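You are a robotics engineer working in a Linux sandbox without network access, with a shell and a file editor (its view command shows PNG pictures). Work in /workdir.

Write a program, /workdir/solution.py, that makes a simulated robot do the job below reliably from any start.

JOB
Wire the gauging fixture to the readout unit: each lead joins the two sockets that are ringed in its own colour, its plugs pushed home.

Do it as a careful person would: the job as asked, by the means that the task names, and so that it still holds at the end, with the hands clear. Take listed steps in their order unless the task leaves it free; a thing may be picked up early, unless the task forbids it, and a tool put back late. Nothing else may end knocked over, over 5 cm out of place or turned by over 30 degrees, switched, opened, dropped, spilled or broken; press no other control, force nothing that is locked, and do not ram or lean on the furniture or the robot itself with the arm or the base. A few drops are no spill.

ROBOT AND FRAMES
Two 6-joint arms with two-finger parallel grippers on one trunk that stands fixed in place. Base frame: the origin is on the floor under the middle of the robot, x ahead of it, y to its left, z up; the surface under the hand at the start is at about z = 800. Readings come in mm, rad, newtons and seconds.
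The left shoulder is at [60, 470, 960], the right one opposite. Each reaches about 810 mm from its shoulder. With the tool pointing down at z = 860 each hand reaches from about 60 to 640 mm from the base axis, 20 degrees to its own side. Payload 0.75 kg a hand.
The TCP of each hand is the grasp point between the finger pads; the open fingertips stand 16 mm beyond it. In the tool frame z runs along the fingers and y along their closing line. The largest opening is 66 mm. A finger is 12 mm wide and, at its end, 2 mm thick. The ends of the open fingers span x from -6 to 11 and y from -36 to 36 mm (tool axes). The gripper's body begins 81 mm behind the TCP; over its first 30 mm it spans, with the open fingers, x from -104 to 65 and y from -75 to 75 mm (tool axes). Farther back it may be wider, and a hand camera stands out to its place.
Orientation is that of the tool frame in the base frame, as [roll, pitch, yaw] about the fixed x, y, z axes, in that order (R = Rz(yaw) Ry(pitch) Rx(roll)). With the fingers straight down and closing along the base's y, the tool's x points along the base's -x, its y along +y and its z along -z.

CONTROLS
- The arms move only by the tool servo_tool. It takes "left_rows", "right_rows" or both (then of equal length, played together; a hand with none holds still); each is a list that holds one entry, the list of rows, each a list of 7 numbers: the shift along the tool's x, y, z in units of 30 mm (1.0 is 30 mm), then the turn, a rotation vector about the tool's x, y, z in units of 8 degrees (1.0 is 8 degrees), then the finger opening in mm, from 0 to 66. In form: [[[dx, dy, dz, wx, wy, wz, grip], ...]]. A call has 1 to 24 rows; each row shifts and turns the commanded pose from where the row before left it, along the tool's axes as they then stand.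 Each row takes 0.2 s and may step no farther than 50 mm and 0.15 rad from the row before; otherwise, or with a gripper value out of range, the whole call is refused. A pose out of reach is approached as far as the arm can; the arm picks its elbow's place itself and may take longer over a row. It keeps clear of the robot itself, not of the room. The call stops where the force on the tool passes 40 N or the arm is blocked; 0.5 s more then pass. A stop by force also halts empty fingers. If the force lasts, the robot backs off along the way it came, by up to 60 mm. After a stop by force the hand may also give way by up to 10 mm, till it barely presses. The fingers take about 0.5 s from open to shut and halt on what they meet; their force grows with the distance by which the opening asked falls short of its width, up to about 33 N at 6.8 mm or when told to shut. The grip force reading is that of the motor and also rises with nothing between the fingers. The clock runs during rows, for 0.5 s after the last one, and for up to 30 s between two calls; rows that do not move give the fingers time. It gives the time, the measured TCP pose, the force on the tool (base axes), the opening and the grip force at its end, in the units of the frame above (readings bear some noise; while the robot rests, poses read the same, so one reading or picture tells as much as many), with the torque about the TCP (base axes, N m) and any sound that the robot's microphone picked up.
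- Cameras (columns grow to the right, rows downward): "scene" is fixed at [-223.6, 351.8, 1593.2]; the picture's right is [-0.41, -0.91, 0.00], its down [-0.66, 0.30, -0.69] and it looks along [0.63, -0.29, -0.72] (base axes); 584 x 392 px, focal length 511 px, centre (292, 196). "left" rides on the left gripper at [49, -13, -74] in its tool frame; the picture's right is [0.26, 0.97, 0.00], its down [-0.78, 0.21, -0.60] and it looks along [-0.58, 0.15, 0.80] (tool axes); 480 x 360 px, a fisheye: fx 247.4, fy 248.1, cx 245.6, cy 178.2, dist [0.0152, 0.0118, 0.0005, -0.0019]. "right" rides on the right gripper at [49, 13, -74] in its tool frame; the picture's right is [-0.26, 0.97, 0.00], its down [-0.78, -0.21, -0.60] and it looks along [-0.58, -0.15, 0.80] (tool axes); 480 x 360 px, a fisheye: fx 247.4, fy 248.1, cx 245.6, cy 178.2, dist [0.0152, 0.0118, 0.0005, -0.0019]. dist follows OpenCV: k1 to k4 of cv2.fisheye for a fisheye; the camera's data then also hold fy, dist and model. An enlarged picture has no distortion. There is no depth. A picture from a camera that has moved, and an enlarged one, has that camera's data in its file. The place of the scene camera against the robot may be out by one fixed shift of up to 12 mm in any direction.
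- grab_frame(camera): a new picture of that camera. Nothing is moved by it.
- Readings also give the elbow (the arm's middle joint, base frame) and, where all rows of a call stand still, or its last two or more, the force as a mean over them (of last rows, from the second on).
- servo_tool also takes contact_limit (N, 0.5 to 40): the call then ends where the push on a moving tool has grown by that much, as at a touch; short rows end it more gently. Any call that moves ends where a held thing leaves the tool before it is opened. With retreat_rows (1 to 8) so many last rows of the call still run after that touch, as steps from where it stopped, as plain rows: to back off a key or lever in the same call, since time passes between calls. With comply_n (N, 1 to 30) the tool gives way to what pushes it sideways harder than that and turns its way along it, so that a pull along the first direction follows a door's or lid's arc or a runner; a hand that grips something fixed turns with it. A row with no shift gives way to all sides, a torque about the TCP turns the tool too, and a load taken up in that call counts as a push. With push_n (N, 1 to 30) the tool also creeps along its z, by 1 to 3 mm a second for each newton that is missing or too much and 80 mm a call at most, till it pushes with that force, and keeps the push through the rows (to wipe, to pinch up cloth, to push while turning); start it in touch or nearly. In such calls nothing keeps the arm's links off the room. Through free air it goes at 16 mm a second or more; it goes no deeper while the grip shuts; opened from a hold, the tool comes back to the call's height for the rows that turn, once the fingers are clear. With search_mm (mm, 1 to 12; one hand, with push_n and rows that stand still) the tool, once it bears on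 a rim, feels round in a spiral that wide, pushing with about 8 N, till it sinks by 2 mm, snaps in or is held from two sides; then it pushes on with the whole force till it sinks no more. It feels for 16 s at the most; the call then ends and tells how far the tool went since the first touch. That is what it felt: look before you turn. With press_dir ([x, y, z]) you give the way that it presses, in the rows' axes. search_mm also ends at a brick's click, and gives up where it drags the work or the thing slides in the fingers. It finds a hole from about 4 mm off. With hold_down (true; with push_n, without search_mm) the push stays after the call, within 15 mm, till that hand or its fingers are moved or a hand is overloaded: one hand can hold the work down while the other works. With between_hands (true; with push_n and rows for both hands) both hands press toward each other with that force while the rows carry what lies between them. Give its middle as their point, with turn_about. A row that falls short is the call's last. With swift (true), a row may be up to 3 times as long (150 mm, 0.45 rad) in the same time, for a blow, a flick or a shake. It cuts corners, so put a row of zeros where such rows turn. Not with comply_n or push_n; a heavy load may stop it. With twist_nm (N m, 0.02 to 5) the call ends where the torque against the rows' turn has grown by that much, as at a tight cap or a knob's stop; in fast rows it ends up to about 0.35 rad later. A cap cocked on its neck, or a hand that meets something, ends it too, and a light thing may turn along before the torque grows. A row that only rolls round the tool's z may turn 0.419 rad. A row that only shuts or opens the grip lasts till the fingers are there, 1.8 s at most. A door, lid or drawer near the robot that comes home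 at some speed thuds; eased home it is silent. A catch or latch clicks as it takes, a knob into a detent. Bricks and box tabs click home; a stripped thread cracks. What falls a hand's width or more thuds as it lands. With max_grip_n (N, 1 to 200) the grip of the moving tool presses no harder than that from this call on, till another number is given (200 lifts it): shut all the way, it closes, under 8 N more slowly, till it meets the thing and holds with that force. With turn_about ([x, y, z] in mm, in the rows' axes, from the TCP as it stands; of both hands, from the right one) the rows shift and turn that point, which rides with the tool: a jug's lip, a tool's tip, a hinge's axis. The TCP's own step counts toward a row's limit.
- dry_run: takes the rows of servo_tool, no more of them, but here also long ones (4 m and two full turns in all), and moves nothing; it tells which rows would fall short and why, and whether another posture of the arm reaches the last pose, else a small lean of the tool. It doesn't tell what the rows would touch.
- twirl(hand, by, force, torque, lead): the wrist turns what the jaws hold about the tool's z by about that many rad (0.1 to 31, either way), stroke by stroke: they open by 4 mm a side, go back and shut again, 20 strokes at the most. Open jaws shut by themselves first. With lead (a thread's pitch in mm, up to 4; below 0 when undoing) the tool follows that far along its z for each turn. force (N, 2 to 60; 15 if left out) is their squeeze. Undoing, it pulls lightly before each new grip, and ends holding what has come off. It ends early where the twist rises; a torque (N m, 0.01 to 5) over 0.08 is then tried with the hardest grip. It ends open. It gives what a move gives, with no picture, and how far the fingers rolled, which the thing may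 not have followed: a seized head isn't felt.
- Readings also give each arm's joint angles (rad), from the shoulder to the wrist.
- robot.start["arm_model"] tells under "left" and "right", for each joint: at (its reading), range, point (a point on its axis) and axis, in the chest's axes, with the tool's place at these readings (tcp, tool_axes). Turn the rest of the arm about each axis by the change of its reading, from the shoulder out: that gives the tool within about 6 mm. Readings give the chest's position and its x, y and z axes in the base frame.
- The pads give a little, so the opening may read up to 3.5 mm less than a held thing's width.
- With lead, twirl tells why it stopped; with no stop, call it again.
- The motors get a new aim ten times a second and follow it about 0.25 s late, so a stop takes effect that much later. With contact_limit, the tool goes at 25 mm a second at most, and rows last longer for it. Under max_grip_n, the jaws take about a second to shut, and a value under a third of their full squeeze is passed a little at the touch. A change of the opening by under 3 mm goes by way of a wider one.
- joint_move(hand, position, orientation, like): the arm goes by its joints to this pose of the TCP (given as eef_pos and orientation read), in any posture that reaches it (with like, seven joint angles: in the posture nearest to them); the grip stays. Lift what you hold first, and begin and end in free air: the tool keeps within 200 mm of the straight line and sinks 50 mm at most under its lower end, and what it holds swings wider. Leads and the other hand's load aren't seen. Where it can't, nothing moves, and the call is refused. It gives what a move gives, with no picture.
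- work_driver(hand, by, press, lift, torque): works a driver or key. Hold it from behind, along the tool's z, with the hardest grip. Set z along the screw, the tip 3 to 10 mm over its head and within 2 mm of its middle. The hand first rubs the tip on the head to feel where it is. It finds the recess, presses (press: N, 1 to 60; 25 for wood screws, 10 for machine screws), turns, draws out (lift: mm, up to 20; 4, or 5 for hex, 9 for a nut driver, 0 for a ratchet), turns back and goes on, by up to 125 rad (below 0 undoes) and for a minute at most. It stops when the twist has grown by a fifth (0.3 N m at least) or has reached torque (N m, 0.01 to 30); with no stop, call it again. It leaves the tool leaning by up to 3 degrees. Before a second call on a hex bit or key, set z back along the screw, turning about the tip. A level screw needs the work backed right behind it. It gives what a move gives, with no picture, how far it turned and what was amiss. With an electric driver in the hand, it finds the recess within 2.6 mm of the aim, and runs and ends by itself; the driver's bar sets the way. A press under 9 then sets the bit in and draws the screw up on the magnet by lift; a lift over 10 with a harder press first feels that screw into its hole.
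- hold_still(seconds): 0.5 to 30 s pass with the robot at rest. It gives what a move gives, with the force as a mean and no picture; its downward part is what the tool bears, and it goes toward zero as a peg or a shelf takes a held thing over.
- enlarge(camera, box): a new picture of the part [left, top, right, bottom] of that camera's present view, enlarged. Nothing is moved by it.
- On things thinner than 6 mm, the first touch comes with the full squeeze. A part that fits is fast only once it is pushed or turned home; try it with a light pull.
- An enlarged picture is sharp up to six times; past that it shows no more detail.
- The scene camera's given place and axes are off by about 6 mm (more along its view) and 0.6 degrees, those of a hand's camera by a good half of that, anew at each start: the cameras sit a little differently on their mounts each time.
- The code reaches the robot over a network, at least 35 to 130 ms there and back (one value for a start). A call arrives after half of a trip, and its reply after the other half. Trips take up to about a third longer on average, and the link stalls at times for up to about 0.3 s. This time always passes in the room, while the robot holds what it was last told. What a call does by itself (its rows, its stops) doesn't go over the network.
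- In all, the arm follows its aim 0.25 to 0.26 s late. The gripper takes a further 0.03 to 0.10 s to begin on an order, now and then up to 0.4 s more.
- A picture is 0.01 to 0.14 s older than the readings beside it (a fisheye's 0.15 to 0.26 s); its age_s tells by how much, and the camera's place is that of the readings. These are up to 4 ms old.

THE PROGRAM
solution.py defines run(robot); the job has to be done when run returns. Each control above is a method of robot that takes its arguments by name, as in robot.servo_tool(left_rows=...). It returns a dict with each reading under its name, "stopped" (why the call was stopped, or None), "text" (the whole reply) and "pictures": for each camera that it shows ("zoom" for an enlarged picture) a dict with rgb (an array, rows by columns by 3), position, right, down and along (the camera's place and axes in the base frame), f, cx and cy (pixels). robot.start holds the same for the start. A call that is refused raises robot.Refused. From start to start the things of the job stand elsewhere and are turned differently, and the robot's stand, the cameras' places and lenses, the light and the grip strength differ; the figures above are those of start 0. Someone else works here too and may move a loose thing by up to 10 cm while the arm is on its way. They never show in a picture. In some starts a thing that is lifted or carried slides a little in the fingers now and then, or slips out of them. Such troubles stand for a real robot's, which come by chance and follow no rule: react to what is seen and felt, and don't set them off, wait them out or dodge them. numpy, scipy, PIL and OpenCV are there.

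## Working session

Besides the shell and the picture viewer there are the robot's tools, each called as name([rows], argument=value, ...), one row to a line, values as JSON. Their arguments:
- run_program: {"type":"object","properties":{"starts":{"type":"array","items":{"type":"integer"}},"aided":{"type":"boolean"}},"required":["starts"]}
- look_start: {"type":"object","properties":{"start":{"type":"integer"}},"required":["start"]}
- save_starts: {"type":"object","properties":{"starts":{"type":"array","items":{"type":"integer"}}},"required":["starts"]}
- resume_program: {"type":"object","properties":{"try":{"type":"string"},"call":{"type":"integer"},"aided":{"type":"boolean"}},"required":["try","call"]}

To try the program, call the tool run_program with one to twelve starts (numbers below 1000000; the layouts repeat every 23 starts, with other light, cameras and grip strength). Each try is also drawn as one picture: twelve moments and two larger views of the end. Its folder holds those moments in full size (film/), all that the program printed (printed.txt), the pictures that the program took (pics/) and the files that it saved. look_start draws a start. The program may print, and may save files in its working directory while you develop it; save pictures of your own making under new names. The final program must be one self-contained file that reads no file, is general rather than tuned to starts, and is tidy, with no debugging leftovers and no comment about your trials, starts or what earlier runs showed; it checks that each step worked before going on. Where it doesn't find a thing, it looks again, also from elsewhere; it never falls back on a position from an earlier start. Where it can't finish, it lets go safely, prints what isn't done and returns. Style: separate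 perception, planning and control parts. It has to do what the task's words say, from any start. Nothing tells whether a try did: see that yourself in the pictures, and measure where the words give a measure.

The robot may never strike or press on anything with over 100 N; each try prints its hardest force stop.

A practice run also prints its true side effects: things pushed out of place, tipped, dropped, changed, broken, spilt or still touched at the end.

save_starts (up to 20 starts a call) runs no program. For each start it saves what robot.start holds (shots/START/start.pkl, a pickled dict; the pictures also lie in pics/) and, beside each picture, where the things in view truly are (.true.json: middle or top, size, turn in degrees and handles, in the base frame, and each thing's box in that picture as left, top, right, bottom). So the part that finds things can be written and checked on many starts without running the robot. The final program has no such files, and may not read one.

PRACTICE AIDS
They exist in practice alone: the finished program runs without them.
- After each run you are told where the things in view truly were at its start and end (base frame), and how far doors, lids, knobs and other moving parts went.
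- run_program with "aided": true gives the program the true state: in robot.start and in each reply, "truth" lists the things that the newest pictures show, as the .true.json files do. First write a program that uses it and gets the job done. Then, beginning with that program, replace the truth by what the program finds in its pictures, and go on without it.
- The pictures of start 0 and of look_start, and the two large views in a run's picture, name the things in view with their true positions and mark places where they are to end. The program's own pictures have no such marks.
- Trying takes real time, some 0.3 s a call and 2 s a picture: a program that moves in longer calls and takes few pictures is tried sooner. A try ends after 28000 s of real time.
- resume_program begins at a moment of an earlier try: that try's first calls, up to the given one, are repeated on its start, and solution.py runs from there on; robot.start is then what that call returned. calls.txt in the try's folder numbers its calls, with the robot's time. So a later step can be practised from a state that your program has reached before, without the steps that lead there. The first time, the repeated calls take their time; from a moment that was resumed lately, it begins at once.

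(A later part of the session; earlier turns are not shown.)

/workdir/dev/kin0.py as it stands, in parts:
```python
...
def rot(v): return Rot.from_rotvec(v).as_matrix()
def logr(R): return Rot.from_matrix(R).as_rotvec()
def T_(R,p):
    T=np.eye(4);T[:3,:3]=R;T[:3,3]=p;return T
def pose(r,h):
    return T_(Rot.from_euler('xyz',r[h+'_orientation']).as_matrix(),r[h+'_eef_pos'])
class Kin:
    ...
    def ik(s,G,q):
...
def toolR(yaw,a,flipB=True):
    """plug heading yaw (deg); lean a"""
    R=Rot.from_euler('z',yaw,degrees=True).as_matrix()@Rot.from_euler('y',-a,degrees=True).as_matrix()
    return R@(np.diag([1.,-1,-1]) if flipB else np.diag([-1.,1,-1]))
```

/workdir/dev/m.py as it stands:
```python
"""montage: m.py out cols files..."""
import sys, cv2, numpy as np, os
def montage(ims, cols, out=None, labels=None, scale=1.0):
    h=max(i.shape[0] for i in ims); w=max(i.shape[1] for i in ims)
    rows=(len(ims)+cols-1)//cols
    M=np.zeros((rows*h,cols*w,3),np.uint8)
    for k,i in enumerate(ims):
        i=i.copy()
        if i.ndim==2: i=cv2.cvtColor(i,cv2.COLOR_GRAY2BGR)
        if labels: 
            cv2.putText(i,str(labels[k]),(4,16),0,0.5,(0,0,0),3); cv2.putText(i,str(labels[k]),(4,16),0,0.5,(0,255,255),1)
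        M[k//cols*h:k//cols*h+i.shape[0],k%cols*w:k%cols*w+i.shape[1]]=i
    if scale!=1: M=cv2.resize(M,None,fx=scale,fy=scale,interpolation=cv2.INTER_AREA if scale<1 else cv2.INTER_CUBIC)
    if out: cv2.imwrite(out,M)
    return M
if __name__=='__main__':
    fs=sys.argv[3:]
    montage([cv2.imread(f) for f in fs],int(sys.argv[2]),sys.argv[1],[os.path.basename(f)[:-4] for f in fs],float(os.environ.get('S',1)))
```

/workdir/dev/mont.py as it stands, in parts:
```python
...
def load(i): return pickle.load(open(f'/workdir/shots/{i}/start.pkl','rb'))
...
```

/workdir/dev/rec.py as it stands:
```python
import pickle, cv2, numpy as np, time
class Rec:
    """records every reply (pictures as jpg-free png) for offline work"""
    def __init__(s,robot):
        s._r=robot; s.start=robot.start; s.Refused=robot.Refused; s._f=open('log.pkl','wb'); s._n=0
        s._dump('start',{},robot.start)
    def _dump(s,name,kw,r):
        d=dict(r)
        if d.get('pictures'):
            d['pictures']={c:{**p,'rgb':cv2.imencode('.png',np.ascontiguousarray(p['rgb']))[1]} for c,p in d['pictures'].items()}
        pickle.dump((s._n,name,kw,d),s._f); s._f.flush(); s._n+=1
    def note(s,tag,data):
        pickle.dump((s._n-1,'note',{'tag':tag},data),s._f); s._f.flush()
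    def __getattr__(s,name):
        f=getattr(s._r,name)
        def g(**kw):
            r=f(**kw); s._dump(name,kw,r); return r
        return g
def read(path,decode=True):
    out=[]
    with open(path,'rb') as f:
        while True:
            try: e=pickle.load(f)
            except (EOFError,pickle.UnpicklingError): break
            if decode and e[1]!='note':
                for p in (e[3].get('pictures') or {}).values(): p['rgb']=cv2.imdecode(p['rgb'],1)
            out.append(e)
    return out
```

View /workdir/view/a.png

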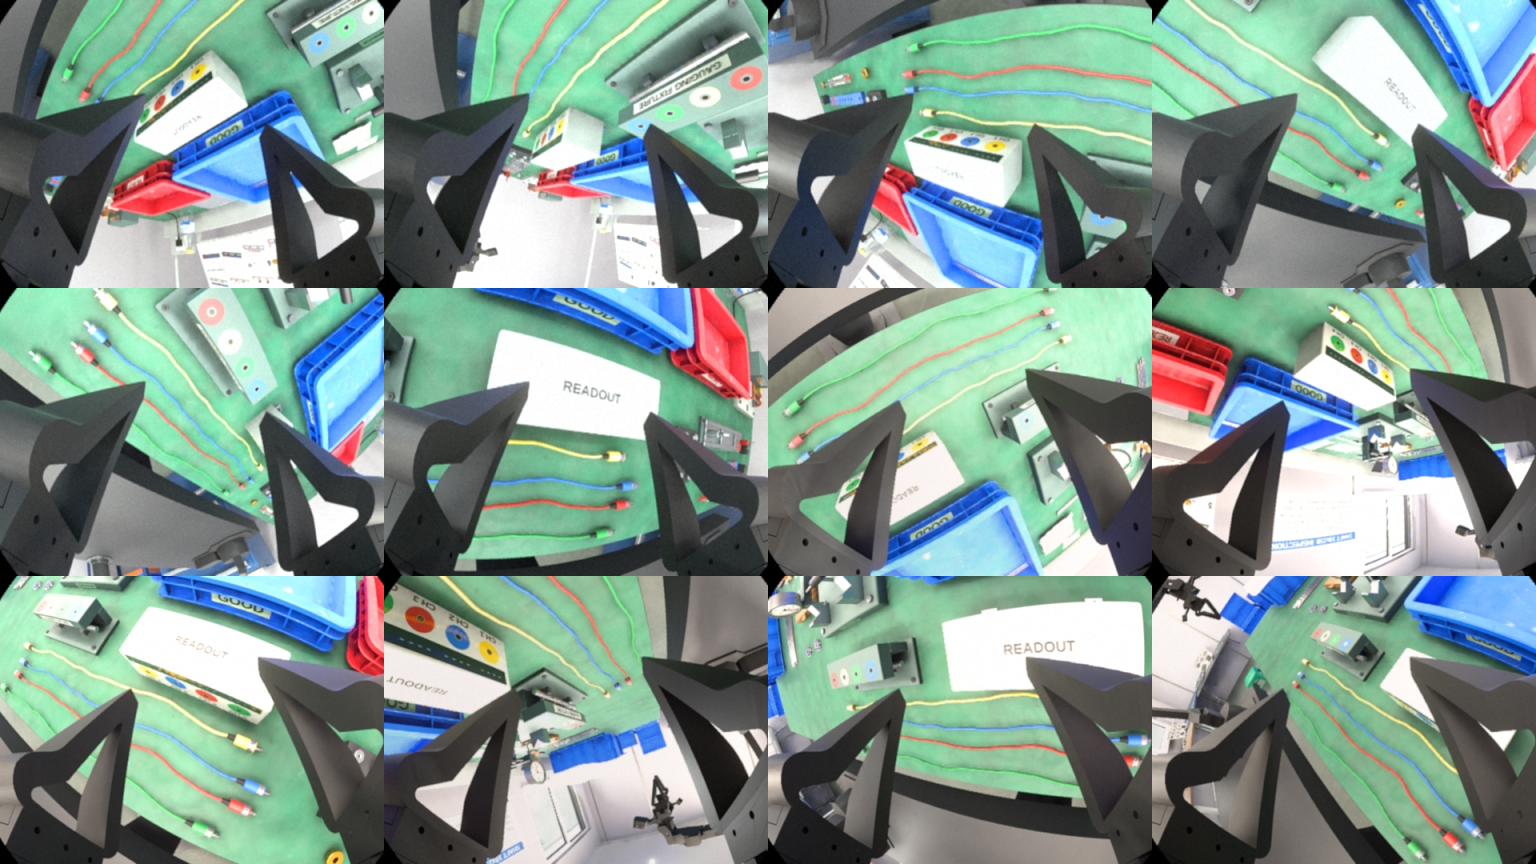

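```bash
cd /workdir; cat > dev/ba0.py <<'E'
import sys; sys.path.insert(0,'/workdir/dev')
from rec import read; from m import montage; from kin0 import *
import cv2, pickle
def camT(p):
    R=Rot.from_matrix(np.array([p['right'],p['down'],p['along']]).T).as_matrix(); return T_(R,p['position'])
def proj(p,X):
    r=np.hypot(X[...,0],X[...,1])+1e-9; th=np.arctan2(r,X[...,2]); k=p['dist']; t2=th*th
    d=th*(1+t2*(k[0]+t2*(k[1]+t2*(k[2]+t2*k[3]))))/r
    return np.stack([p['cx']+p['f']*d*X[...,0],p['cy']+p['fy']*d*X[...,1]],-1),th
def rays(p,uv):
    x=(uv[...,0]-p['cx'])/p['f'];y=(uv[...,1]-p['cy'])/p['fy'];d=np.hypot(x,y)+1e-12;k=p['dist'];th=d.copy()
    for i in range(12):
        t2=th*th; th=d/(1+t2*(k[0]+t2*(k[1]+t2*(k[2]+t2*k[3]))))
    return np.stack([np.sin(th)*x/d,np.sin(th)*y/d,np.cos(th)],-1)
def views(run):
    L=read(run+'/log.pkl'); V=[]
    for i,e in enumerate(L):
        if e[1]=='grab_frame':
            h=e[2]['camera']; r=L[i-1][3]
            V.append(dict(h=h,p=e[3]['pictures'][h],r=r,T=pose(r,h),q=np.array(r[h+'_joint angles'])[J],C=camT(e[3]['pictures'][h])))
    return L[0][3],V
if __name__=='__main__':
    run=sys.argv[1]; S,V=views(run)
    mask={}
    for h in('left','right'):
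        st=np.array([v['p']['rgb'].max(2) for v in V if v['h']==h]); m=np.percentile(st,75,axis=0)>165
        mask[h]=cv2.erode(m.astype(np.uint8),np.ones((9,9)))
    sift=cv2.SIFT_create(contrastThreshold=0.012)
    xs,ys=np.meshgrid(np.arange(150,750,1.),np.arange(-450,600,1.))
    for v in V:
        C=v['C'];F=[]
        planes=[np.stack([xs,ys,xs*0+815],-1)]
        if C[0,3]<370:
            a,b=np.meshgrid(np.arange(-300,400,.7),np.arange(780,900,.7)); planes.append(np.stack([a*0+405,a,b],-1))
        v['feat']=[]
        for P in planes:
            uv,th=proj(v['p'],(P-C[:3,3])@C[:3,:3]); uv[th>1.25]=-50; uv=uv.astype(np.float32)
            im=cv2.remap(v['p']['rgb'],uv,None,cv2.INTER_CUBIC); m=cv2.remap(mask[v['h']],uv,None,cv2.INTER_NEAREST)
            m=cv2.erode(m,np.ones((7,7))); m[np.linalg.norm(P-C[:3,3],axis=2)>520]=0
            for ch in (0,1):
                kp,de=sift.detectAndCompute(np.ascontiguousarray(im[...,ch]),m)
                if de is None: v['feat'].append(None); continue
                xy=np.array([k.pt for k in kp],np.float32)-0.25
                u=cv2.remap(uv,xy[None],None,cv2.INTER_LINEAR)[0]
                de=np.sqrt(de/de.sum(1,keepdims=True))
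                v['feat'].append((xy,u,de,np.array([k.size for k in kp]),np.array([k.angle for k in kp])))
    M=[]
    for i,a in enumerate(V):
        for j in range(i):
            b=V[j]; mm=[]
            for c,(fa,fb) in enumerate(zip(a['feat'],b['feat'])):
                if fa is None or fb is None or len(fb[0])<3: continue
                D=2-2*fa[2]@fb[2].T
                D[np.linalg.norm(fa[0][:,None]-fb[0][None],axis=2)>90]=4
                D[np.abs((fa[4][:,None]-fb[4][None]+180)%360-180)>30]=4
                o=np.argsort(D,1); k=np.arange(len(D)); d1=D[k,o[:,0]]; d2=D[k,o[:,1]]
                ok=(d1<0.55*d2)&(d1<0.12)&(D.argmin(0)[o[:,0]]==k)&(fa[3]<16)
                mm+=[(c,x,o[x,0],*fa[1][x],*fb[1][o[x,0]]) for x in k[ok]]
            if len(mm)>=6: M.append((i,j,np.array(mm)))
    print(len(M),sum(len(m[2]) for m in M))
    pickle.dump(M,open(run+'/matches.pkl','wb'))
E
(python3 dev/ba0.py runs/005_start0 & python3 dev/ba0.py runs/005_start23; wait)
```

```text
3135 70039
3313 79563
```

```bash
cd /workdir; cat > dev/ba1.py <<'E'
import sys; sys.path.insert(0,'/workdir/dev')
from ba0 import *
import scipy.sparse as sp
np.set_printoptions(precision=2,suppress=True,linewidth=180)
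run=sys.argv[1]; S,V=views(run); M=pickle.load(open(run+'/matches.pkl','rb'))
I=np.concatenate([[m[0]]*len(m[2]) for m in M]);Jx=np.concatenate([[m[1]]*len(m[2]) for m in M])
A=np.concatenate([rays(V[m[0]]['p'],m[2][:,3:5]) for m in M]);B=np.concatenate([rays(V[m[1]]['p'],m[2][:,5:7]) for m in M])
ch=np.concatenate([m[2][:,0] for m in M]).astype(int); ia=np.concatenate([m[2][:,1] for m in M]).astype(int); ib=np.concatenate([m[2][:,2] for m in M]).astype(int)
R=np.array([v['C'][:3,:3] for v in V]);P=np.array([v['C'][:3,3] for v in V]);R0=R.copy();P0=P.copy();n=len(V)
def epi(R,P):
    a=np.einsum('nij,nj->ni',R[I],A);b=np.einsum('nij,nj->ni',R[Jx],B);t=P[Jx]-P[I]
    s=np.sqrt((np.cross(t,a)**2).sum(1)+(np.cross(t,b)**2).sum(1))+1e-6
    return (np.cross(a,b)*t).sum(1)/s,a,b,t,s
for sc in [0.05]*4+[0.02]*4+[0.01]*4+[0.004]*6:
    e,a,b,t,s=epi(R,P); w=1/np.sqrt(1+(e/sc)**2)**2/sc/10
    ab=np.cross(a,b)/s[:,None]
    dt=ab-e[:,None]*(2*t-a*(a*t).sum(1)[:,None]-b*(b*t).sum(1)[:,None])/s[:,None]**2
    Ja=np.cross(a,np.cross(b,t))/s[:,None];Jb=np.cross(b,np.cross(t,a))/s[:,None]
    vals=np.hstack([-dt,Ja,dt,Jb])*w[:,None]; cols=np.hstack([I[:,None]*6+np.arange(6),Jx[:,None]*6+np.arange(6)])
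    Jm=sp.csr_matrix((vals.ravel(),(np.repeat(np.arange(len(e)),12),cols.ravel())),shape=(len(e),6*n))
    pr=np.tile([1/10]*3+[1/0.06]*3,n)**2
    d0=np.hstack([P-P0,Rot.from_matrix(R@R0.transpose(0,2,1)).as_rotvec()]).ravel()
    d=np.linalg.solve((Jm.T@Jm).toarray()+np.diag(pr),-Jm.T@(e*w)-pr*d0).reshape(n,6)
    P=P+d[:,:3];R=Rot.from_rotvec(d[:,3:]).as_matrix()@R
e=epi(R,P)[0]; print('median epi px',np.median(abs(e))*247,(abs(e)<0.004).mean())
# tracks
ok=abs(e)<0.004
from scipy.sparse.csgraph import connected_components
ka=(I*4+ch)*100000+ia;kb=(Jx*4+ch)*100000+ib
keys,inv=np.unique(np.r_[ka[ok],kb[ok]],return_inverse=True); m=ok.sum()
ray=np.zeros((len(keys),3));ray[inv[:m]]=A[ok];ray[inv[m:]]=B[ok]; cam=keys//400000
nc,lab=connected_components(sp.coo_matrix((np.ones(m),(inv[:m],inv[m:])),shape=(len(keys),)*2),directed=False)
cnt=np.bincount(lab); keep=cnt[lab]>=4; ray,cam,lab=ray[keep],cam[keep],np.unique(lab[keep],return_inverse=True)[1]; nt=lab.max()+1
d=np.einsum('nij,nj->ni',R[cam],ray); N=np.eye(3)-d[:,:,None]*d[:,None]; w=np.ones(len(d))
for it in range(6):
    H=np.zeros((nt,3,3));g=np.zeros((nt,3));np.add.at(H,lab,N*w[:,None,None]);np.add.at(g,lab,np.einsum('nij,nj->ni',N,P[cam])*w[:,None])
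    X=np.linalg.solve(H+1e-9*np.eye(3),g[...,None])[...,0]; r=np.linalg.norm(np.einsum('nij,nj->ni',N,X[lab]-P[cam]),axis=1); w=1/(1+(r/1)**2)
from scipy.sparse.linalg import spsolve
for it in range(12):
    u=X[lab]-P[cam];L=np.linalg.norm(u,axis=1);u/=L[:,None]; d=np.einsum('nij,nj->ni',R[cam],ray)
    r=u-d; w=1/np.sqrt(1+((r**2).sum(1)/0.002**2))/0.002
    Ju=(np.eye(3)-u[:,:,None]*u[:,None])/L[:,None,None]
    K=np.zeros((len(d),3,3));K[:,0,1]=-d[:,2];K[:,0,2]=d[:,1];K[:,1,2]=-d[:,0];K=K-K.transpose(0,2,1)
    vals=np.concatenate([-Ju,K,Ju],2)*w[:,None,None]
    cols=np.hstack([cam[:,None]*6+np.arange(6),6*n+lab[:,None]*3+np.arange(3)])[:,None].repeat(3,1)
    Jm=sp.csr_matrix((vals.ravel(),(np.repeat(np.arange(3*len(d)),9),cols.ravel())),shape=(3*len(d),6*n+3*nt))
    pr=np.r_[np.tile([1/10]*3+[1/0.06]*3,n)**2,np.ones(3*nt)*1e-3]
    d0=np.r_[np.hstack([P-P0,Rot.from_matrix(R@R0.transpose(0,2,1)).as_rotvec()]).ravel(),np.zeros(3*nt)]
    H=(Jm.T@Jm+sp.diags(pr)).tocsr(); g=-Jm.T@(r*w[:,None]).ravel()-pr*d0
    Hc=H[:6*n,:6*n].toarray();Hcx=H[:6*n,6*n:];Hx=H[6*n:,6*n:].tobsr((3,3));Hxi=sp.bsr_matrix((np.linalg.inv(Hx.data),Hx.indices,Hx.indptr)).tocsr()
    Sx=Hc-(Hcx@Hxi@Hcx.T).toarray(); dc=np.linalg.solve(Sx,g[:6*n]-Hcx@(Hxi@g[6*n:])); dx=Hxi@(g[6*n:]-Hcx.T@dc)
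    dc=dc.reshape(n,6);P=P+dc[:,:3];R=Rot.from_rotvec(dc[:,3:]).as_matrix()@R;X=X+dx.reshape(-1,3)
print('tracks',nt,'median px',np.median(np.linalg.norm(r,axis=1))*247,'obs/cam',np.bincount(cam).min(),np.median(np.bincount(cam)))
pickle.dump((R,P,X,np.bincount(cam),np.bincount(lab)),open(run+'/ba.pkl','wb'))
for h in('left','right'):
    k=[i for i,v in enumerate(V) if v['h']==h]
    dp=(P-P0)[k];dr=np.degrees(Rot.from_matrix(R0[k].transpose(0,2,1)@R[k]).as_rotvec())
    print(h,dp.mean(0),dp.std(0),dr.mean(0),dr.std(0))
E
(python3 dev/ba1.py runs/005_start0 > /tmp/a & python3 dev/ba1.py runs/005_start23 >/tmp/b; wait); cat /tmp/a /tmp/b
```

```text
median epi px 0.5364016824078245 0.6267936435414555
tracks 2051 median px 0.5541725600210843 obs/cam 54 210.5
left [ 1.29 -1.22 -1.35] [4.14 3.19 4.07] [-0.72  0.37 -0.04] [0.94 0.74 0.9 ]
right [-1.29  1.26  1.3 ] [2.43 3.26 3.46] [ 0.01  0.42 -1.08] [0.5  0.73 0.52]
median epi px 0.593760974781568 0.6037982479293139
tracks 2248 median px 0.614582029018929 obs/cam 66 232.5
left [ 0.65 -1.19  0.94] [3.49 3.74 2.89] [-0.64  0.48  0.17] [0.99 0.88 1.04]
right [-0.67  1.32 -0.96] [3.32 2.42 2.68] [-0.47  0.67 -0.69] [0.52 0.46 0.4 ]
```

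```bash
cd /workdir; cat > dev/ba2.py <<'E'
import sys; sys.path.insert(0,'/workdir/dev')
from ba0 import *
from scipy.optimize import least_squares
np.set_printoptions(precision=2,suppress=True,linewidth=200)
def load(run):
    S,V=views(run); R,P,X,cnt,_=pickle.load(open(run+'/ba.pkl','rb'))
    K={h:Kin(S,h) for h in('left','right')}
    for i,v in enumerate(V):
        k=K[v['h']]; v['q']=k.ik(v['T'],v['q'])[0]; v['true']=T_(R[i],P[i]); v['cnt']=cnt[i]
        v['M']=np.linalg.inv(v['T'])@v['C']
        T,A,Pt=k.fk(v['q'],True); z=T[:3,2]; w=T[:3,3]-200*z
        ms=[(1,0.8,(Pt[1]+Pt[2])/2),(2,0.7,(Pt[2]+Pt[4])/2),(4,0.25,w+40*z),(5,0.65,w+95*z-10*T[:3,0])]
        v['tau']=np.array([sum(A[j]@np.cross(c-Pt[j],[0,0,-9.81*m]) for l,m,c in ms if l>=j) for j in range(6)])/1000
        v['dq']=np.sign(v['q']-V[i-1]['q']) if i and V[i-1]['h']==v['h'] else np.sign(v['q']-k.q0)
        v['A'],v['Pt']=A,Pt
    for h in K:
        M=np.mean([v['M'] for v in V if v['h']==h],0); M[:3,:3]=Rot.from_matrix(M[:3,:3]).as_matrix()
        for v in V:
            if v['h']==h: v['M']=M
    return S,V,K,X
def fit(V,K,feats,show=True):
    nf=len(feats); n=6*nf+6
    def res(x):
        G=T_(rot(x[3:6]),x[:3]); out=[]
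        for v in V:
            y=x[7:7+n] if v['h']=='left' else x[7+n:]
            q=v['q']+sum(y[6+6*i:12+6*i]*f(v) for i,f in enumerate(feats))
            C=K[v['h']].fk(q)@v['M']@T_(rot(y[3:6]),y[:3])
            U=v['true'].copy();U[:3,3]=(U[:3,3]-[350,100,950])*(1+x[6]); U=G@U; U[:3,3]+=[350,100,950]
            out.append(np.r_[U[:3,3]-C[:3,3],np.degrees(logr(U[:3,:3]@C[:3,:3].T))*3])
        return np.array(out)
    pr=np.r_[[1/50]*3,[1]*4,np.tile(np.r_[[1/5]*3,[1/.02]*3,[1/.1]*(6*nf)],2)]
    s=least_squares(lambda x:np.r_[res(x).ravel(),x*pr],np.zeros(7+2*n),loss='soft_l1',f_scale=1.5,x_scale=1/pr,max_nfev=12)
    r=res(s.x); 
    if show:
        print('gauge',s.x[:3],np.degrees(s.x[3:6]),s.x[6])
        for k,h in enumerate(('left','right')):
            y=s.x[7+k*n:7+k*n+n]; rr=r[[v['h']==h for v in V]]/[1,1,1,3,3,3]
            print(h,'mount',y[:3],np.degrees(y[3:6]),'\n',np.degrees(y[6:].reshape(-1,6)),'\n  res',1.48*np.median(abs(rr),0),rr.std(0))
    return s.x,r
if __name__=='__main__':
    S,V,K,X=load(sys.argv[1])
    print(V[0]['M'],V[-1]['M'])
    one=lambda v:1; tau=lambda v:v['tau']; sg=lambda v:np.tanh(v['tau']/0.05); dq=lambda v:v['dq']
    for name,f in [('off',[one]),('off tau',[one,tau]),('off tau sg dq',[one,tau,sg,dq])]:
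        print('==',name); x,r=fit(V,K,f)
E
(python3 dev/ba2.py runs/005_start0 > /tmp/a & python3 dev/ba2.py runs/005_start23 >/tmp/b; wait); cat /tmp/a /tmp/b
```

```text
[[  0.26  -0.78  -0.58  48.92]
 [  0.97   0.21   0.15 -12.39]
 [  0.    -0.6    0.8  -74.06]
 [  0.     0.     0.     1.  ]] [[ -0.26  -0.78  -0.58  48.54]
 [  0.97  -0.2   -0.15  12.66]
 [ -0.    -0.6    0.8  -73.61]
 [  0.     0.     0.     1.  ]]
== off
gauge [ 1.02 -6.62 -2.12] [-1.16 -1.28  0.13] -0.012709683979584042
left mount [-0.94  1.56  7.72] [-0.22 -0.16 -0.09] 
 [[ 0.29 -0.06  0.48  0.25 -2.89  0.48]] 
  res [0.34 0.34 0.43 0.12 0.09 0.09] [0.45 0.37 0.46 0.14 0.1  0.08]
right mount [ 1.35 -0.59 -4.25] [ 0.46 -0.06 -0.14] 
 [[ 0.41  0.02  0.   -1.89 -0.73 -0.43]] 
  res [0.46 0.67 0.41 0.12 0.15 0.07] [0.59 0.61 0.5  0.1  0.11 0.09]
== off tau
gauge [ 1.12 -7.21 -2.17] [-1.2  -1.29  0.1 ] -0.01281733126774904
left mount [-0.9   1.43  8.01] [-0.23 -0.16 -0.09] 
 [[ 0.32  0.07  0.2   0.28 -2.89  0.46]
 [-0.   -0.02  0.07 -0.29 -0.34 -0.59]] 
  res [0.29 0.52 0.51 0.11 0.08 0.09] [0.47 0.41 0.42 0.12 0.11 0.08]
right mount [ 1.39 -0.47 -4.47] [ 0.46 -0.05 -0.14] 
 [[ 0.38 -0.12  0.23 -1.91 -0.68 -0.42]
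 [-0.    0.02 -0.05  0.17 -0.15 -0.81]] 
  res [0.46 0.62 0.47 0.1  0.14 0.07] [0.56 0.6  0.48 0.1  0.11 0.08]
== off tau sg dq
gauge [ 1.29 -7.38 -2.19] [-1.21 -1.31  0.09] -0.01277166133110596
left mount [-0.87  1.42  8.15] [-0.23 -0.16 -0.09] 
 [[ 0.31  0.07 -0.05  0.27 -2.88  0.44]
 [-0.   -0.03  0.14 -0.24 -0.42  0.25]
 [ 0.    0.07 -0.05 -0.03  0.01 -0.06]
 [-0.01  0.02  0.02 -0.01  0.   -0.02]] 
  res [0.38 0.5  0.41 0.11 0.07 0.08] [0.48 0.44 0.4  0.12 0.1  0.07]
right mount [ 1.39 -0.46 -4.54] [ 0.46 -0.05 -0.14] 
 [[ 0.36 -0.06  0.11 -1.92 -0.67 -0.44]
 [-0.    0.02 -0.04  0.21 -0.1  -0.03]
 [ 0.   -0.06  0.11 -0.   -0.03 -0.06]
 [ 0.01  0.01  0.01  0.02  0.01  0.01]] 
  res [0.48 0.59 0.47 0.11 0.14 0.08] [0.56 0.58 0.48 0.1  0.1  0.09]
[[  0.26  -0.78  -0.58  48.85]
 [  0.97   0.2    0.15 -12.06]
 [ -0.    -0.6    0.8  -73.99]
 [  0.     0.     0.     1.  ]] [[ -0.26  -0.78  -0.58  48.61]
 [  0.97  -0.21  -0.15  12.63]
 [  0.    -0.6    0.8  -73.67]
 [  0.     0.     0.     1.  ]]
== off
gauge [-0.13 -0.77 -1.08] [-0.63 -1.17  0.55] -0.008850620718735403
left mount [-4.96 -1.94 -2.15] [ 0.06 -0.15  0.09] 
 [[ 0.28  0.03  0.4   0.24 -2.86  0.79]] 
  res [0.34 0.52 0.53 0.09 0.14 0.09] [0.69 0.39 0.51 0.1  0.16 0.12]
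right mount [0.54 2.27 2.67] [-0.26  0.35  0.2 ] 
 [[ 0.37  0.05  0.02 -1.9  -0.74 -0.5 ]] 
  res [0.57 0.54 0.51 0.11 0.13 0.12] [0.69 0.58 0.51 0.1  0.13 0.1 ]
== off tau
gauge [ 0.07 -1.28 -1.19] [-0.66 -1.18  0.51] -0.008931011115921608
left mount [-4.96 -1.93 -2.12] [ 0.07 -0.15  0.09] 
 [[ 0.3   0.26 -0.23  0.27 -2.88  0.75]
 [-0.   -0.03  0.16 -0.13 -0.23  0.93]] 
  res [0.32 0.47 0.33 0.1  0.12 0.09] [0.66 0.39 0.45 0.1  0.16 0.12]
right mount [0.56 2.17 2.86] [-0.26  0.36  0.2 ] 
 [[ 0.34 -0.15  0.07 -1.87 -0.73 -0.51]
 [ 0.    0.02  0.01  0.38 -0.03 -0.5 ]] 
  res [0.63 0.44 0.48 0.1  0.12 0.09] [0.66 0.56 0.48 0.1  0.12 0.1 ]
== off tau sg dq
gauge [ 0.14 -1.42 -1.16] [-0.67 -1.19  0.5 ] -0.00879757928941194
left mount [-4.94 -1.9  -2.1 ] [ 0.06 -0.14  0.09] 
 [[ 0.3   0.17 -0.24  0.27 -2.87  0.74]
 [ 0.   -0.04  0.22  0.04 -0.38  0.18]
 [ 0.    0.17 -0.24 -0.06  0.03  0.03]
 [-0.01  0.04  0.02 -0.03  0.    0.03]] 
  res [0.33 0.52 0.34 0.11 0.12 0.09] [0.65 0.4  0.42 0.1  0.15 0.13]
right mount [0.55 2.17 2.85] [-0.26  0.36  0.21] 
 [[ 0.32 -0.08  0.05 -1.89 -0.7  -0.51]
 [ 0.    0.02  0.01  0.56  0.08 -0.21]
 [ 0.   -0.08  0.05 -0.04 -0.06 -0.05]
 [ 0.01  0.01 -0.    0.02 -0.    0.03]] 
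  res [0.68 0.49 0.48 0.09 0.1  0.1 ] [0.65 0.54 0.46 0.11 0.12 0.1 ]
```

```bash
cd /workdir; cat > /tmp/t.py <<'E'
import sys; sys.path.insert(0,'/workdir/dev')
from ba2 import *
S,V,K,X=load('runs/005_start0')
x,r=fit(V,K,[lambda v:1],False)
G=T_(rot(x[3:6]),x[:3])
for v in V:
    U=v['true'].copy();U[:3,3]=(U[:3,3]-[350,100,950])*(1+x[6]); U=G@U; U[:3,3]+=[350,100,950]; v['U']=U
X=((X-[350,100,950])*(1+x[6]))@G[:3,:3].T+G[:3,3]+[350,100,950]
pickle.dump((V,X),open('/tmp/V0.pkl','wb'))
def hist(v,a,b): 
    h,e=np.histogram(v,np.arange(a,b,1.)); print([(int(e[i]),int(h[i])) for i in range(len(h)) if h[i]>2])
hist(X[(X[:,0]<380)&(X[:,0]>230),2],790,820)
hist(X[(X[:,0]>400)&(X[:,0]<480)&(X[:,1]>150)&(X[:,1]<350),2],800,880)
hist(X[(X[:,0]>380)&(X[:,0]<480)&(X[:,1]>-100)&(X[:,1]<90),2],800,880)
hist(X[(X[:,2]>810)&(X[:,2]<855)&(X[:,1]>-100)&(X[:,1]<90),0],380,450)
E
python3 /tmp/t.py
```

```text
[(792, 3), (793, 3), (794, 5), (795, 8), (796, 18), (797, 34), (798, 78), (799, 96), (800, 58), (801, 44), (802, 28), (803, 24), (804, 29), (805, 42), (806, 54), (807, 65), (808, 43), (809, 43), (810, 25), (811, 9), (812, 9), (813, 5), (815, 3)]
[(800, 3), (801, 3), (802, 3), (803, 4), (805, 3), (806, 4), (807, 11), (808, 18), (809, 13), (810, 4), (811, 3), (812, 4), (816, 4), (825, 4), (852, 3), (854, 9), (855, 24), (856, 16), (857, 3), (858, 6), (859, 9), (860, 8), (864, 3), (865, 9), (866, 38), (867, 30), (868, 6)]
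[(802, 5), (803, 7), (804, 11), (805, 9), (806, 7), (807, 23), (808, 18), (809, 16), (810, 9), (811, 18), (812, 8), (813, 5), (814, 6), (816, 5), (817, 5), (819, 4), (820, 4), (823, 3), (826, 5), (828, 15), (829, 9), (830, 8), (832, 4), (833, 3), (834, 4), (835, 3), (836, 5), (837, 3), (838, 6), (840, 5), (841, 3), (842, 5), (843, 4), (855, 14), (856, 3), (858, 4), (859, 6), (866, 56), (867, 121)]
[(392, 7), (393, 18), (394, 40), (395, 56), (396, 17), (397, 6), (398, 5), (406, 3)]
```

```bash
cd /workdir; cat > /tmp/t.py <<'E'
import sys; sys.path.insert(0,'/workdir/dev')
from ba2 import *
V,X=pickle.load(open('/tmp/V0.pkl','rb'))
mask={}
for h in('left','right'):
    st=np.array([v['p']['rgb'].max(2) for v in V if v['h']==h]); m=np.percentile(st,75,axis=0)>165
    mask[h]=cv2.erode(m.astype(np.uint8),np.ones((9,9)))
def avg(P,nrm,mc=0.4):
    acc=0;W=1e-9
    for v in V:
        C=v['U'];D=P-C[:3,3];L=np.linalg.norm(D,axis=2);c=-(D@nrm)/L
        uv,th=proj(v['p'],D@C[:3,:3]);uv[th>1.1]=-50;uv=uv.astype(np.float32)
        w=cv2.remap(mask[v['h']],uv,None,cv2.INTER_NEAREST)*(c>mc)*(200/L)**3
        acc=acc+cv2.remap(v['p']['rgb'],uv,None,cv2.INTER_CUBIC)*w[...,None];W=W+w
    return (acc/W[...,None]).astype(np.uint8)[...,::-1].copy()
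def ticks(im,a0,b0,s,sa,sb):
    for k in range(0,im.shape[1],int(20/s)): cv2.line(im,(k,0),(k,8),(0,0,255)); cv2.putText(im,str(int(a0+sa*k*s)),(k,20),0,0.4,(0,0,255))
    for k in range(0,im.shape[0],int(10/s)): cv2.line(im,(0,k),(8,k),(0,0,255)); cv2.putText(im,str(int(b0+sb*k*s)),(8,k+4),0,0.4,(0,0,255))
    return im
s=0.2
a,b=np.meshgrid(np.arange(380,140,-s),np.arange(470,380,-s))
i1=ticks(avg(np.stack([b,a,a*0+855.5],-1),np.array([0,0,1.])),380,470,s,-1,-1)
a,b=np.meshgrid(np.arange(120,-120,-s),np.arange(880,790,-s))
i2=ticks(avg(np.stack([a*0+395,a,b],-1),np.array([-1,0,0.])),120,880,s,-1,-1)
a,b=np.meshgrid(np.arange(120,-120,-s),np.arange(470,380,-s))
i3=ticks(avg(np.stack([b,a,a*0+867],-1),np.array([0,0,1.]),0.6),120,470,s,-1,-1)
montage([i1,i2,i3],1,'/workdir/view/a.png')
E
python3 /tmp/t.py
```

```text
(no output)
```

View /workdir/view/a.png

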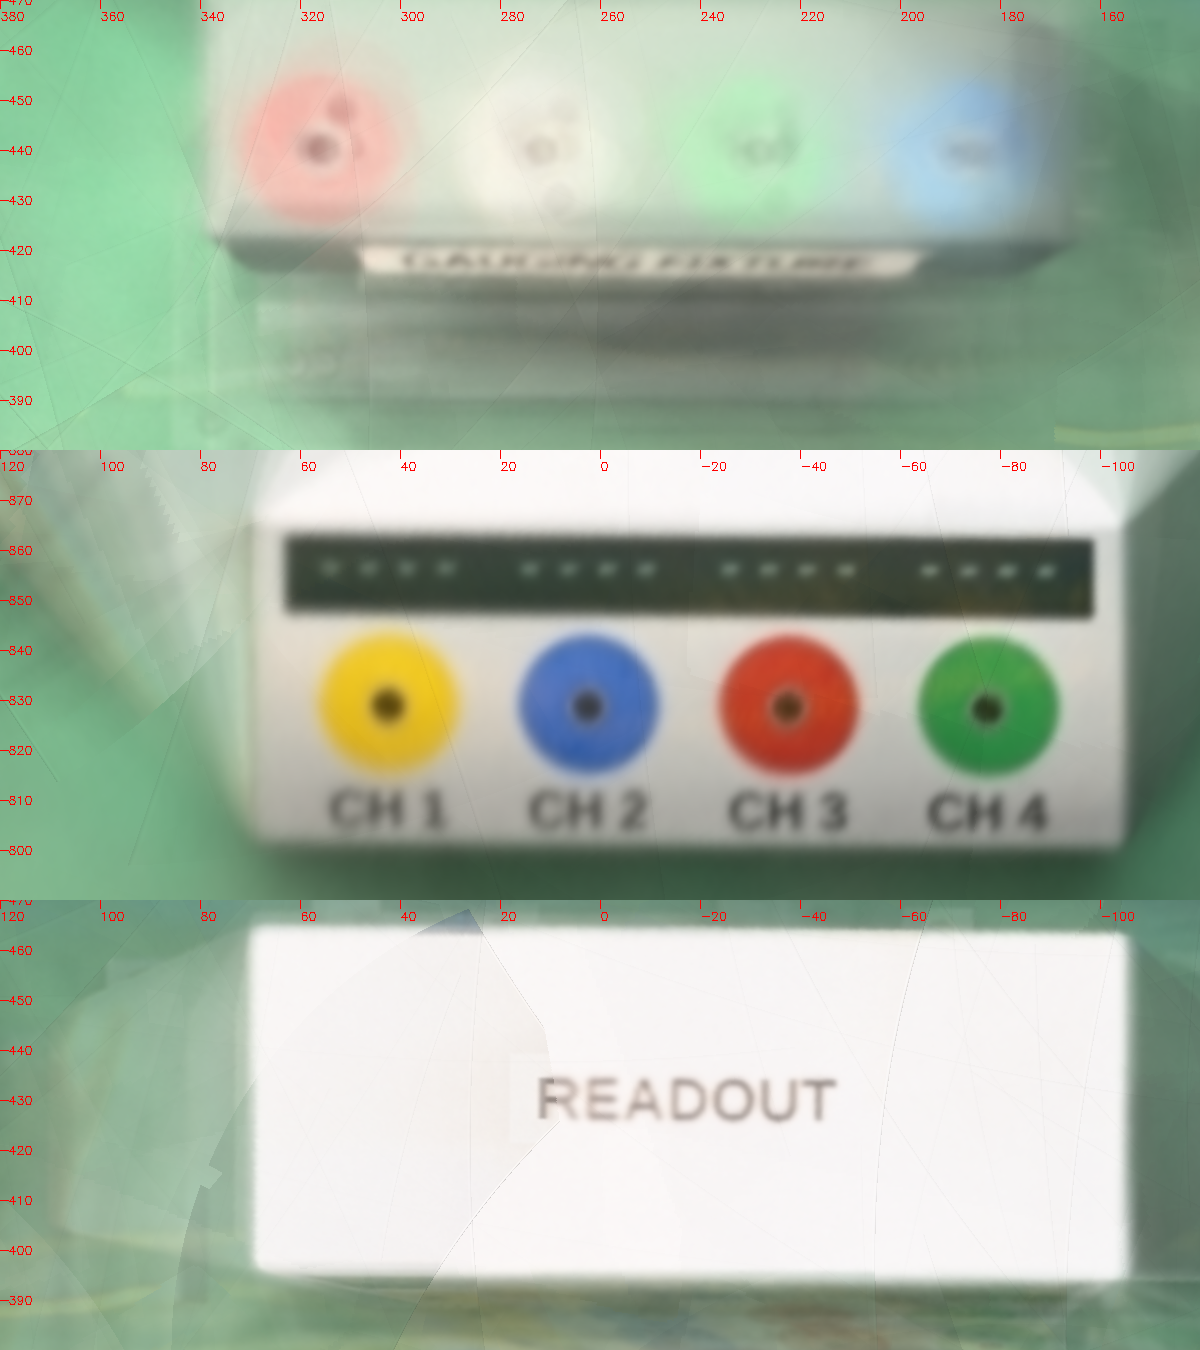

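```bash
cd /workdir; sed -i '/^s=0.2/,$d' /tmp/t.py; cat >> /tmp/t.py <<'E'
s=0.2
a,b=np.meshgrid(np.arange(380,140,-s),np.arange(470,400,-s))
i1=ticks(avg(np.stack([b,a,a*0+866.5],-1),np.array([0,0,1.])),380,470,s,-1,-1)
a,b=np.meshgrid(np.arange(380,140,-s),np.arange(470,400,-s))
i2=ticks(avg(np.stack([b,a,a*0+808],-1),np.array([0,0,1.])),380,470,s,-1,-1)
a,b=np.meshgrid(np.arange(-20,-260,-s),np.arange(380,310,-s))
i3=ticks(avg(np.stack([b,a,a*0+806.5],-1),np.array([0,0,1.]),0.7),-20,380,s,-1,-1)
montage([i1,i2,i3],1,'/workdir/view/a.png')
E
python3 /tmp/t.py
cat > solution.py <<'E'
import sys; sys.path.insert(0,'/workdir/dev')
from kin0 import *
from rec import Rec
def proj(p,X):
    d=X-p['position']; return np.array([p['cx']+p['f']*(d@p['right'])/(d@p['along']),p['cy']+p['f']*(d@p['down'])/(d@p['along'])])
def run(robot):
    robot=Rec(robot)
    r=robot.start
    K={h:Kin(r,h) for h in ('left','right')}
    def jm(h,R,p):
        T=T_(R,p); q=K[h].ik(T,K[h].q0)[0]
        like=[float(x) for x in np.insert(q,2,0)]
        return robot.joint_move(hand=h,position=[float(x) for x in T[:3,3]],orientation=[float(x) for x in Rot.from_matrix(T[:3,:3]).as_euler('xyz')],like=like)
    def grip(h,w): return robot.servo_tool(**{h+'_rows':[[[0,0,0,0,0,0,w]]*5]})
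    sc=r['pictures']['scene']
    jm('right',toolR(0,0,False),[330,-560,1080])
    p=np.array([330,130,1000.])
    d=p-sc['position']; az=np.degrees(np.arctan2(d[1],d[0])); el=np.degrees(np.arctan2(-d[2],np.hypot(d[0],d[1])))
    print(az,el)
    for w in (24,):
        grip('left',w)
        for roll in (0,90,180,45):
            R=toolR(az,-el,False)@rot([0,0,np.radians(roll)])
            r=jm('left',R,p); r=robot.hold_still(seconds=0.5)
            c=proj(sc,p-R[:,2]*70); 
            robot.enlarge(camera='scene',box=[int(c[0]-135),int(c[1]-90),int(c[0]+135),int(c[1]+90)])
    for h,pp in (('left',[330,130,960]),('right',[400,-20,980])):
        jm(h,toolR(0,-10,False),pp)
        for w in (66,50,34,24,13):
            grip(h,w); robot.grab_frame(camera=h)
            robot.enlarge(camera=h,box=[150,40,340,230])
        if h=='left':
            grip(h,66)
            r=jm(h,toolR(0,-25,False),[290,370,840]); r=robot.hold_still(seconds=0.5)
            robot.enlarge(camera=h,box=[190,70,310,190])
            r=jm(h,toolR(90,25,True),[292,370,835]); r=robot.hold_still(seconds=0.5)
            robot.grab_frame(camera=h)
            robot.enlarge(camera=h,box=[170,50,330,210])
            jm(h,toolR(90,25,True),[292,370,935])
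            jm(h,toolR(0,0,False),[330,560,1080])
E
```

```text
(no output)
```

View /workdir/view/a.png

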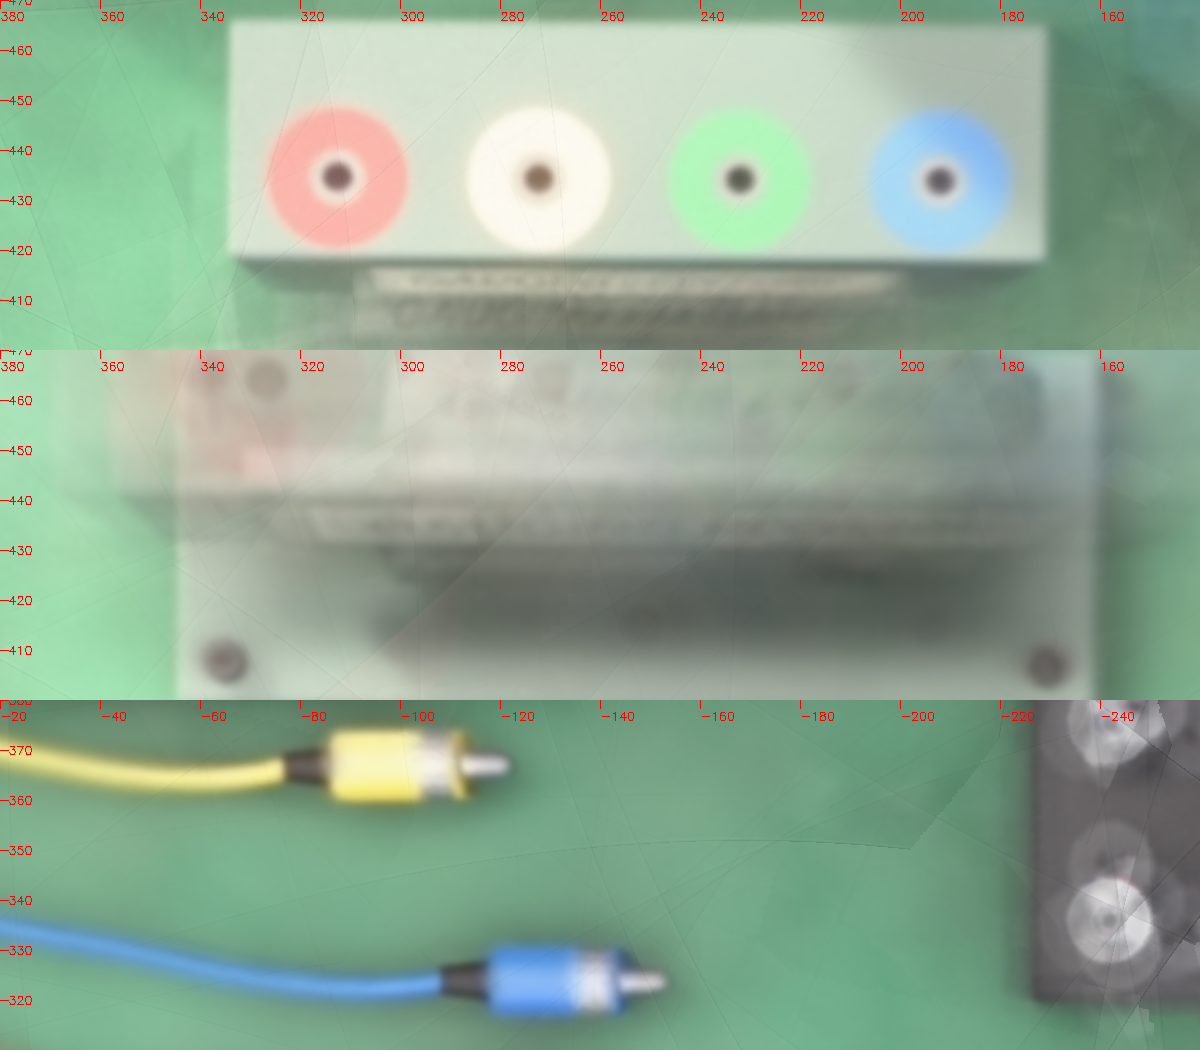

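run_program(starts=[0])

```text
start 0: the program crashed; ended at 4 s after 3 calls; force stops 0; side effects: none; picture: runs/006_start0/film.png
truly, at the start (base frame, mm): green lead middle [251.0, 151.0, 802.0]; green plug middle [247.0, 400.0, 806.0], turned 0.0 degrees; green plug middle [248.0, -97.0, 806.0], turned -180.0 degrees; red lead middle [295.0, 120.0, 803.0]; red plug middle [292.0, 364.0, 806.0], turned 0.0 degrees; red plug middle [292.0, -124.0, 806.0], turned 180.0 degrees; blue lead middle [325.0, 120.0, 803.0]; blue plug middle [321.0, 369.0, 806.0], turned 0.0 degrees; blue plug middle [321.0, -129.0, 806.0], turned 180.0 degrees; yellow lead middle [364.0, 147.0, 803.0]; yellow plug middle [357.0, 390.0, 806.0], turned 1.0 degrees; yellow plug middle [364.0, -97.0, 806.0], turned -179.0 degrees; dial arm middle [588.0, 316.0, 925.0], turned to -0.0 degrees (shut 0.0, open 100.0); drill bush middle [334.0, -240.0, 815.0], turned -90.0 degrees; drill bush middle [370.0, -240.0, 815.0], turned -90.0 degrees; drill bush middle [406.0, -240.0, 815.0], turned -90.0 degrees
truly, at the end (base frame, mm): green lead middle [251.0, 151.0, 802.0]; green plug middle [247.0, 400.0, 806.0], turned 0.0 degrees; green plug middle [248.0, -97.0, 806.0], turned -180.0 degrees; red lead middle [295.0, 120.0, 803.0]; red plug middle [292.0, 364.0, 806.0], turned 0.0 degrees; red plug middle [292.0, -124.0, 806.0], turned 180.0 degrees; blue lead middle [325.0, 120.0, 803.0]; blue plug middle [321.0, 369.0, 806.0], turned 0.0 degrees; blue plug middle [321.0, -129.0, 806.0], turned 180.0 degrees; yellow lead middle [364.0, 147.0, 803.0]; yellow plug middle [357.0, 390.0, 806.0], turned 1.0 degrees; yellow plug middle [364.0, -97.0, 806.0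], turned -179.0 degrees; shaft blank middle [274.0, -480.0, 819.0], turned 90.0 degrees; dial arm middle [588.0, 316.0, 925.0], turned to -0.0 degrees (shut 0.0, open 100.0); bush plate middle [338.0, -480.0, 806.0], turned -88.0 degrees; vee block middle [332.0, -685.0, 815.0], turned -12.0 degrees
truly, parts that move: dial arm turns from 0 (shut) to 100 (open) degrees: -0 at the start, -0 to -0 on the way, -0 at the end
-21.833521951267972 44.84687299954119
Traceback (most recent call last):
  File "solution.py", line 24, in run
    r=jm('left',R,p); r=robot.hold_still(seconds=0.5)
  File "solution.py", line 13, in jm
    return robot.joint_move(hand=h,position=[float(x) for x in T[:3,3]],orientation=[float(x) for x in Rot.from_matrix(T[:3,:3]).as_euler('xyz')],like=like)
           ~~~~~~~~~~~~~~~~^^^^^^^^^^^^^^^^^^^^^^^^^^^^^^^^^^^^^^^^^^^^^^^^^^^^^^^^^^^^^^^^^^^^^^^^^^^^^^^^^^^^^^^^^^^^^^^^^^^^^^^^^^^^^^^^^^^^^^^^^^^^^^^^^
  File "/workdir/dev/rec.py", line 17, in g
    r=f(**kw); s._dump(name,kw,r); return r
Refused: it found no way there; nothing moved
```

```bash
cd /workdir; python3 - <<'E'
s=open('solution.py').read()
s=s.replace("""        return robot.joint_move(hand=h,position=[float(x) for x in T[:3,3]],orientation=[float(x) for x in Rot.from_matrix(T[:3,:3]).as_euler('xyz')],like=like)""",
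"""        try: return robot.joint_move(hand=h,position=[float(x) for x in T[:3,3]],orientation=[float(x) for x in Rot.from_matrix(T[:3,:3]).as_euler('xyz')],like=like)
        except robot.Refused as e: print(h,p,q.round(2),e)""")
s=s.replace("R=toolR(az,-el,False)@rot([0,0,np.radians(roll)])","R=toolR(az,-el+10*0,False)@rot([0,0,np.radians(roll)])").replace("p=np.array([330,130,1000.])","p=np.array([290,150,960.])").replace("(0,90,180,45)","(0,-45,-90,90)")
open('solution.py','w').write(s)
E
```

```text
(no output)
```

run_program(starts=[0], aided=true)

```text
start 0: the program ran to its end; ended at 50 s after 56 calls; force stops 0; side effects: none; picture: runs/007_start0/film.png
truly, at the start (base frame, mm): green lead middle [251.0, 151.0, 802.0]; green plug middle [247.0, 400.0, 806.0], turned 0.0 degrees; green plug middle [248.0, -97.0, 806.0], turned -180.0 degrees; red lead middle [295.0, 120.0, 803.0]; red plug middle [292.0, 364.0, 806.0], turned 0.0 degrees; red plug middle [292.0, -124.0, 806.0], turned 180.0 degrees; blue lead middle [325.0, 120.0, 803.0]; blue plug middle [321.0, 369.0, 806.0], turned 0.0 degrees; blue plug middle [321.0, -129.0, 806.0], turned 180.0 degrees; yellow lead middle [364.0, 147.0, 803.0]; yellow plug middle [357.0, 390.0, 806.0], turned 1.0 degrees; yellow plug middle [364.0, -97.0, 806.0], turned -179.0 degrees; dial arm middle [588.0, 316.0, 925.0], turned to -0.0 degrees (shut 0.0, open 100.0); drill bush middle [334.0, -240.0, 815.0], turned -90.0 degrees; drill bush middle [370.0, -240.0, 815.0], turned -90.0 degrees; drill bush middle [406.0, -240.0, 815.0], turned -90.0 degrees
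truly, at the end (base frame, mm): green lead middle [251.0, 151.0, 802.0]; green plug middle [247.0, 400.0, 806.0], turned 0.0 degrees; green plug middle [248.0, -97.0, 806.0], turned -180.0 degrees; red lead middle [295.0, 120.0, 803.0]; red plug middle [292.0, 364.0, 806.0], turned 0.0 degrees; red plug middle [292.0, -124.0, 806.0], turned 180.0 degrees; blue lead middle [325.0, 120.0, 802.0]; blue plug middle [322.0, 368.0, 806.0], turned -3.0 degrees; blue plug middle [321.0, -129.0, 807.0], turned -180.0 degrees; yellow lead middle [364.0, 147.0, 803.0]; yellow plug middle [357.0, 390.0, 806.0], turned 1.0 degrees; yellow plug middle [364.0, -97.0, 806.0], turned -179.0 degrees; shaft blank middle [274.0, -480.0, 819.0], turned 90.0 degrees; bush plate middle [338.0, -480.0, 806.0], turned -88.0 degrees; vee block middle [332.0, -685.0, 815.0], turned -12.0 degrees; 8 mm GO ring gauge middle [535.0, 515.0, 805.0], turned -103.0 degrees
truly, parts that move: dial arm turns from 0 (shut) to 100 (open) degrees: -0 at the start, -0 to -0 on the way, -0 at the end; dial needle turns from 0 (shut) to 576 (open) degrees: -0.1 at the start, -0.1 to -0.1 on the way, -0.1 at the end
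-21.450497469689054 48.92842464343786
right [400, -20, 980] [0.88 0.95 0.33 0.14 1.96 0.92] it found no way there; nothing moved
```

```bash
cd /workdir/runs/007_start0/pics; ls *.png | tr '\n' ' '; python3 /workdir/dev/m.py /workdir/view/a.png 2 $(ls *zoom.png | head -4); python3 /workdir/dev/m.py /workdir/view/b.png 3 $(ls *zoom.png | sed -n '5p;8p;9p;10p;11p') $(ls *left.png | tail -1)
```

```text
000_left.png 000_right.png 000_scene.png 006_zoom.png 009_zoom.png 013_zoom.png 017_zoom.png 020_left.png 021_zoom.png 024_left.png 025_zoom.png 027_left.png 028_zoom.png 030_left.png 031_zoom.png 034_left.png 035_zoom.png 039_zoom.png 043_left.png 044_zoom.png 050_right.png 051_zoom.png 053_right.png 054_zoom.png 057_right.png 058_zoom.png 060_right.png 061_zoom.png 063_right.png 064_zoom.png 
```

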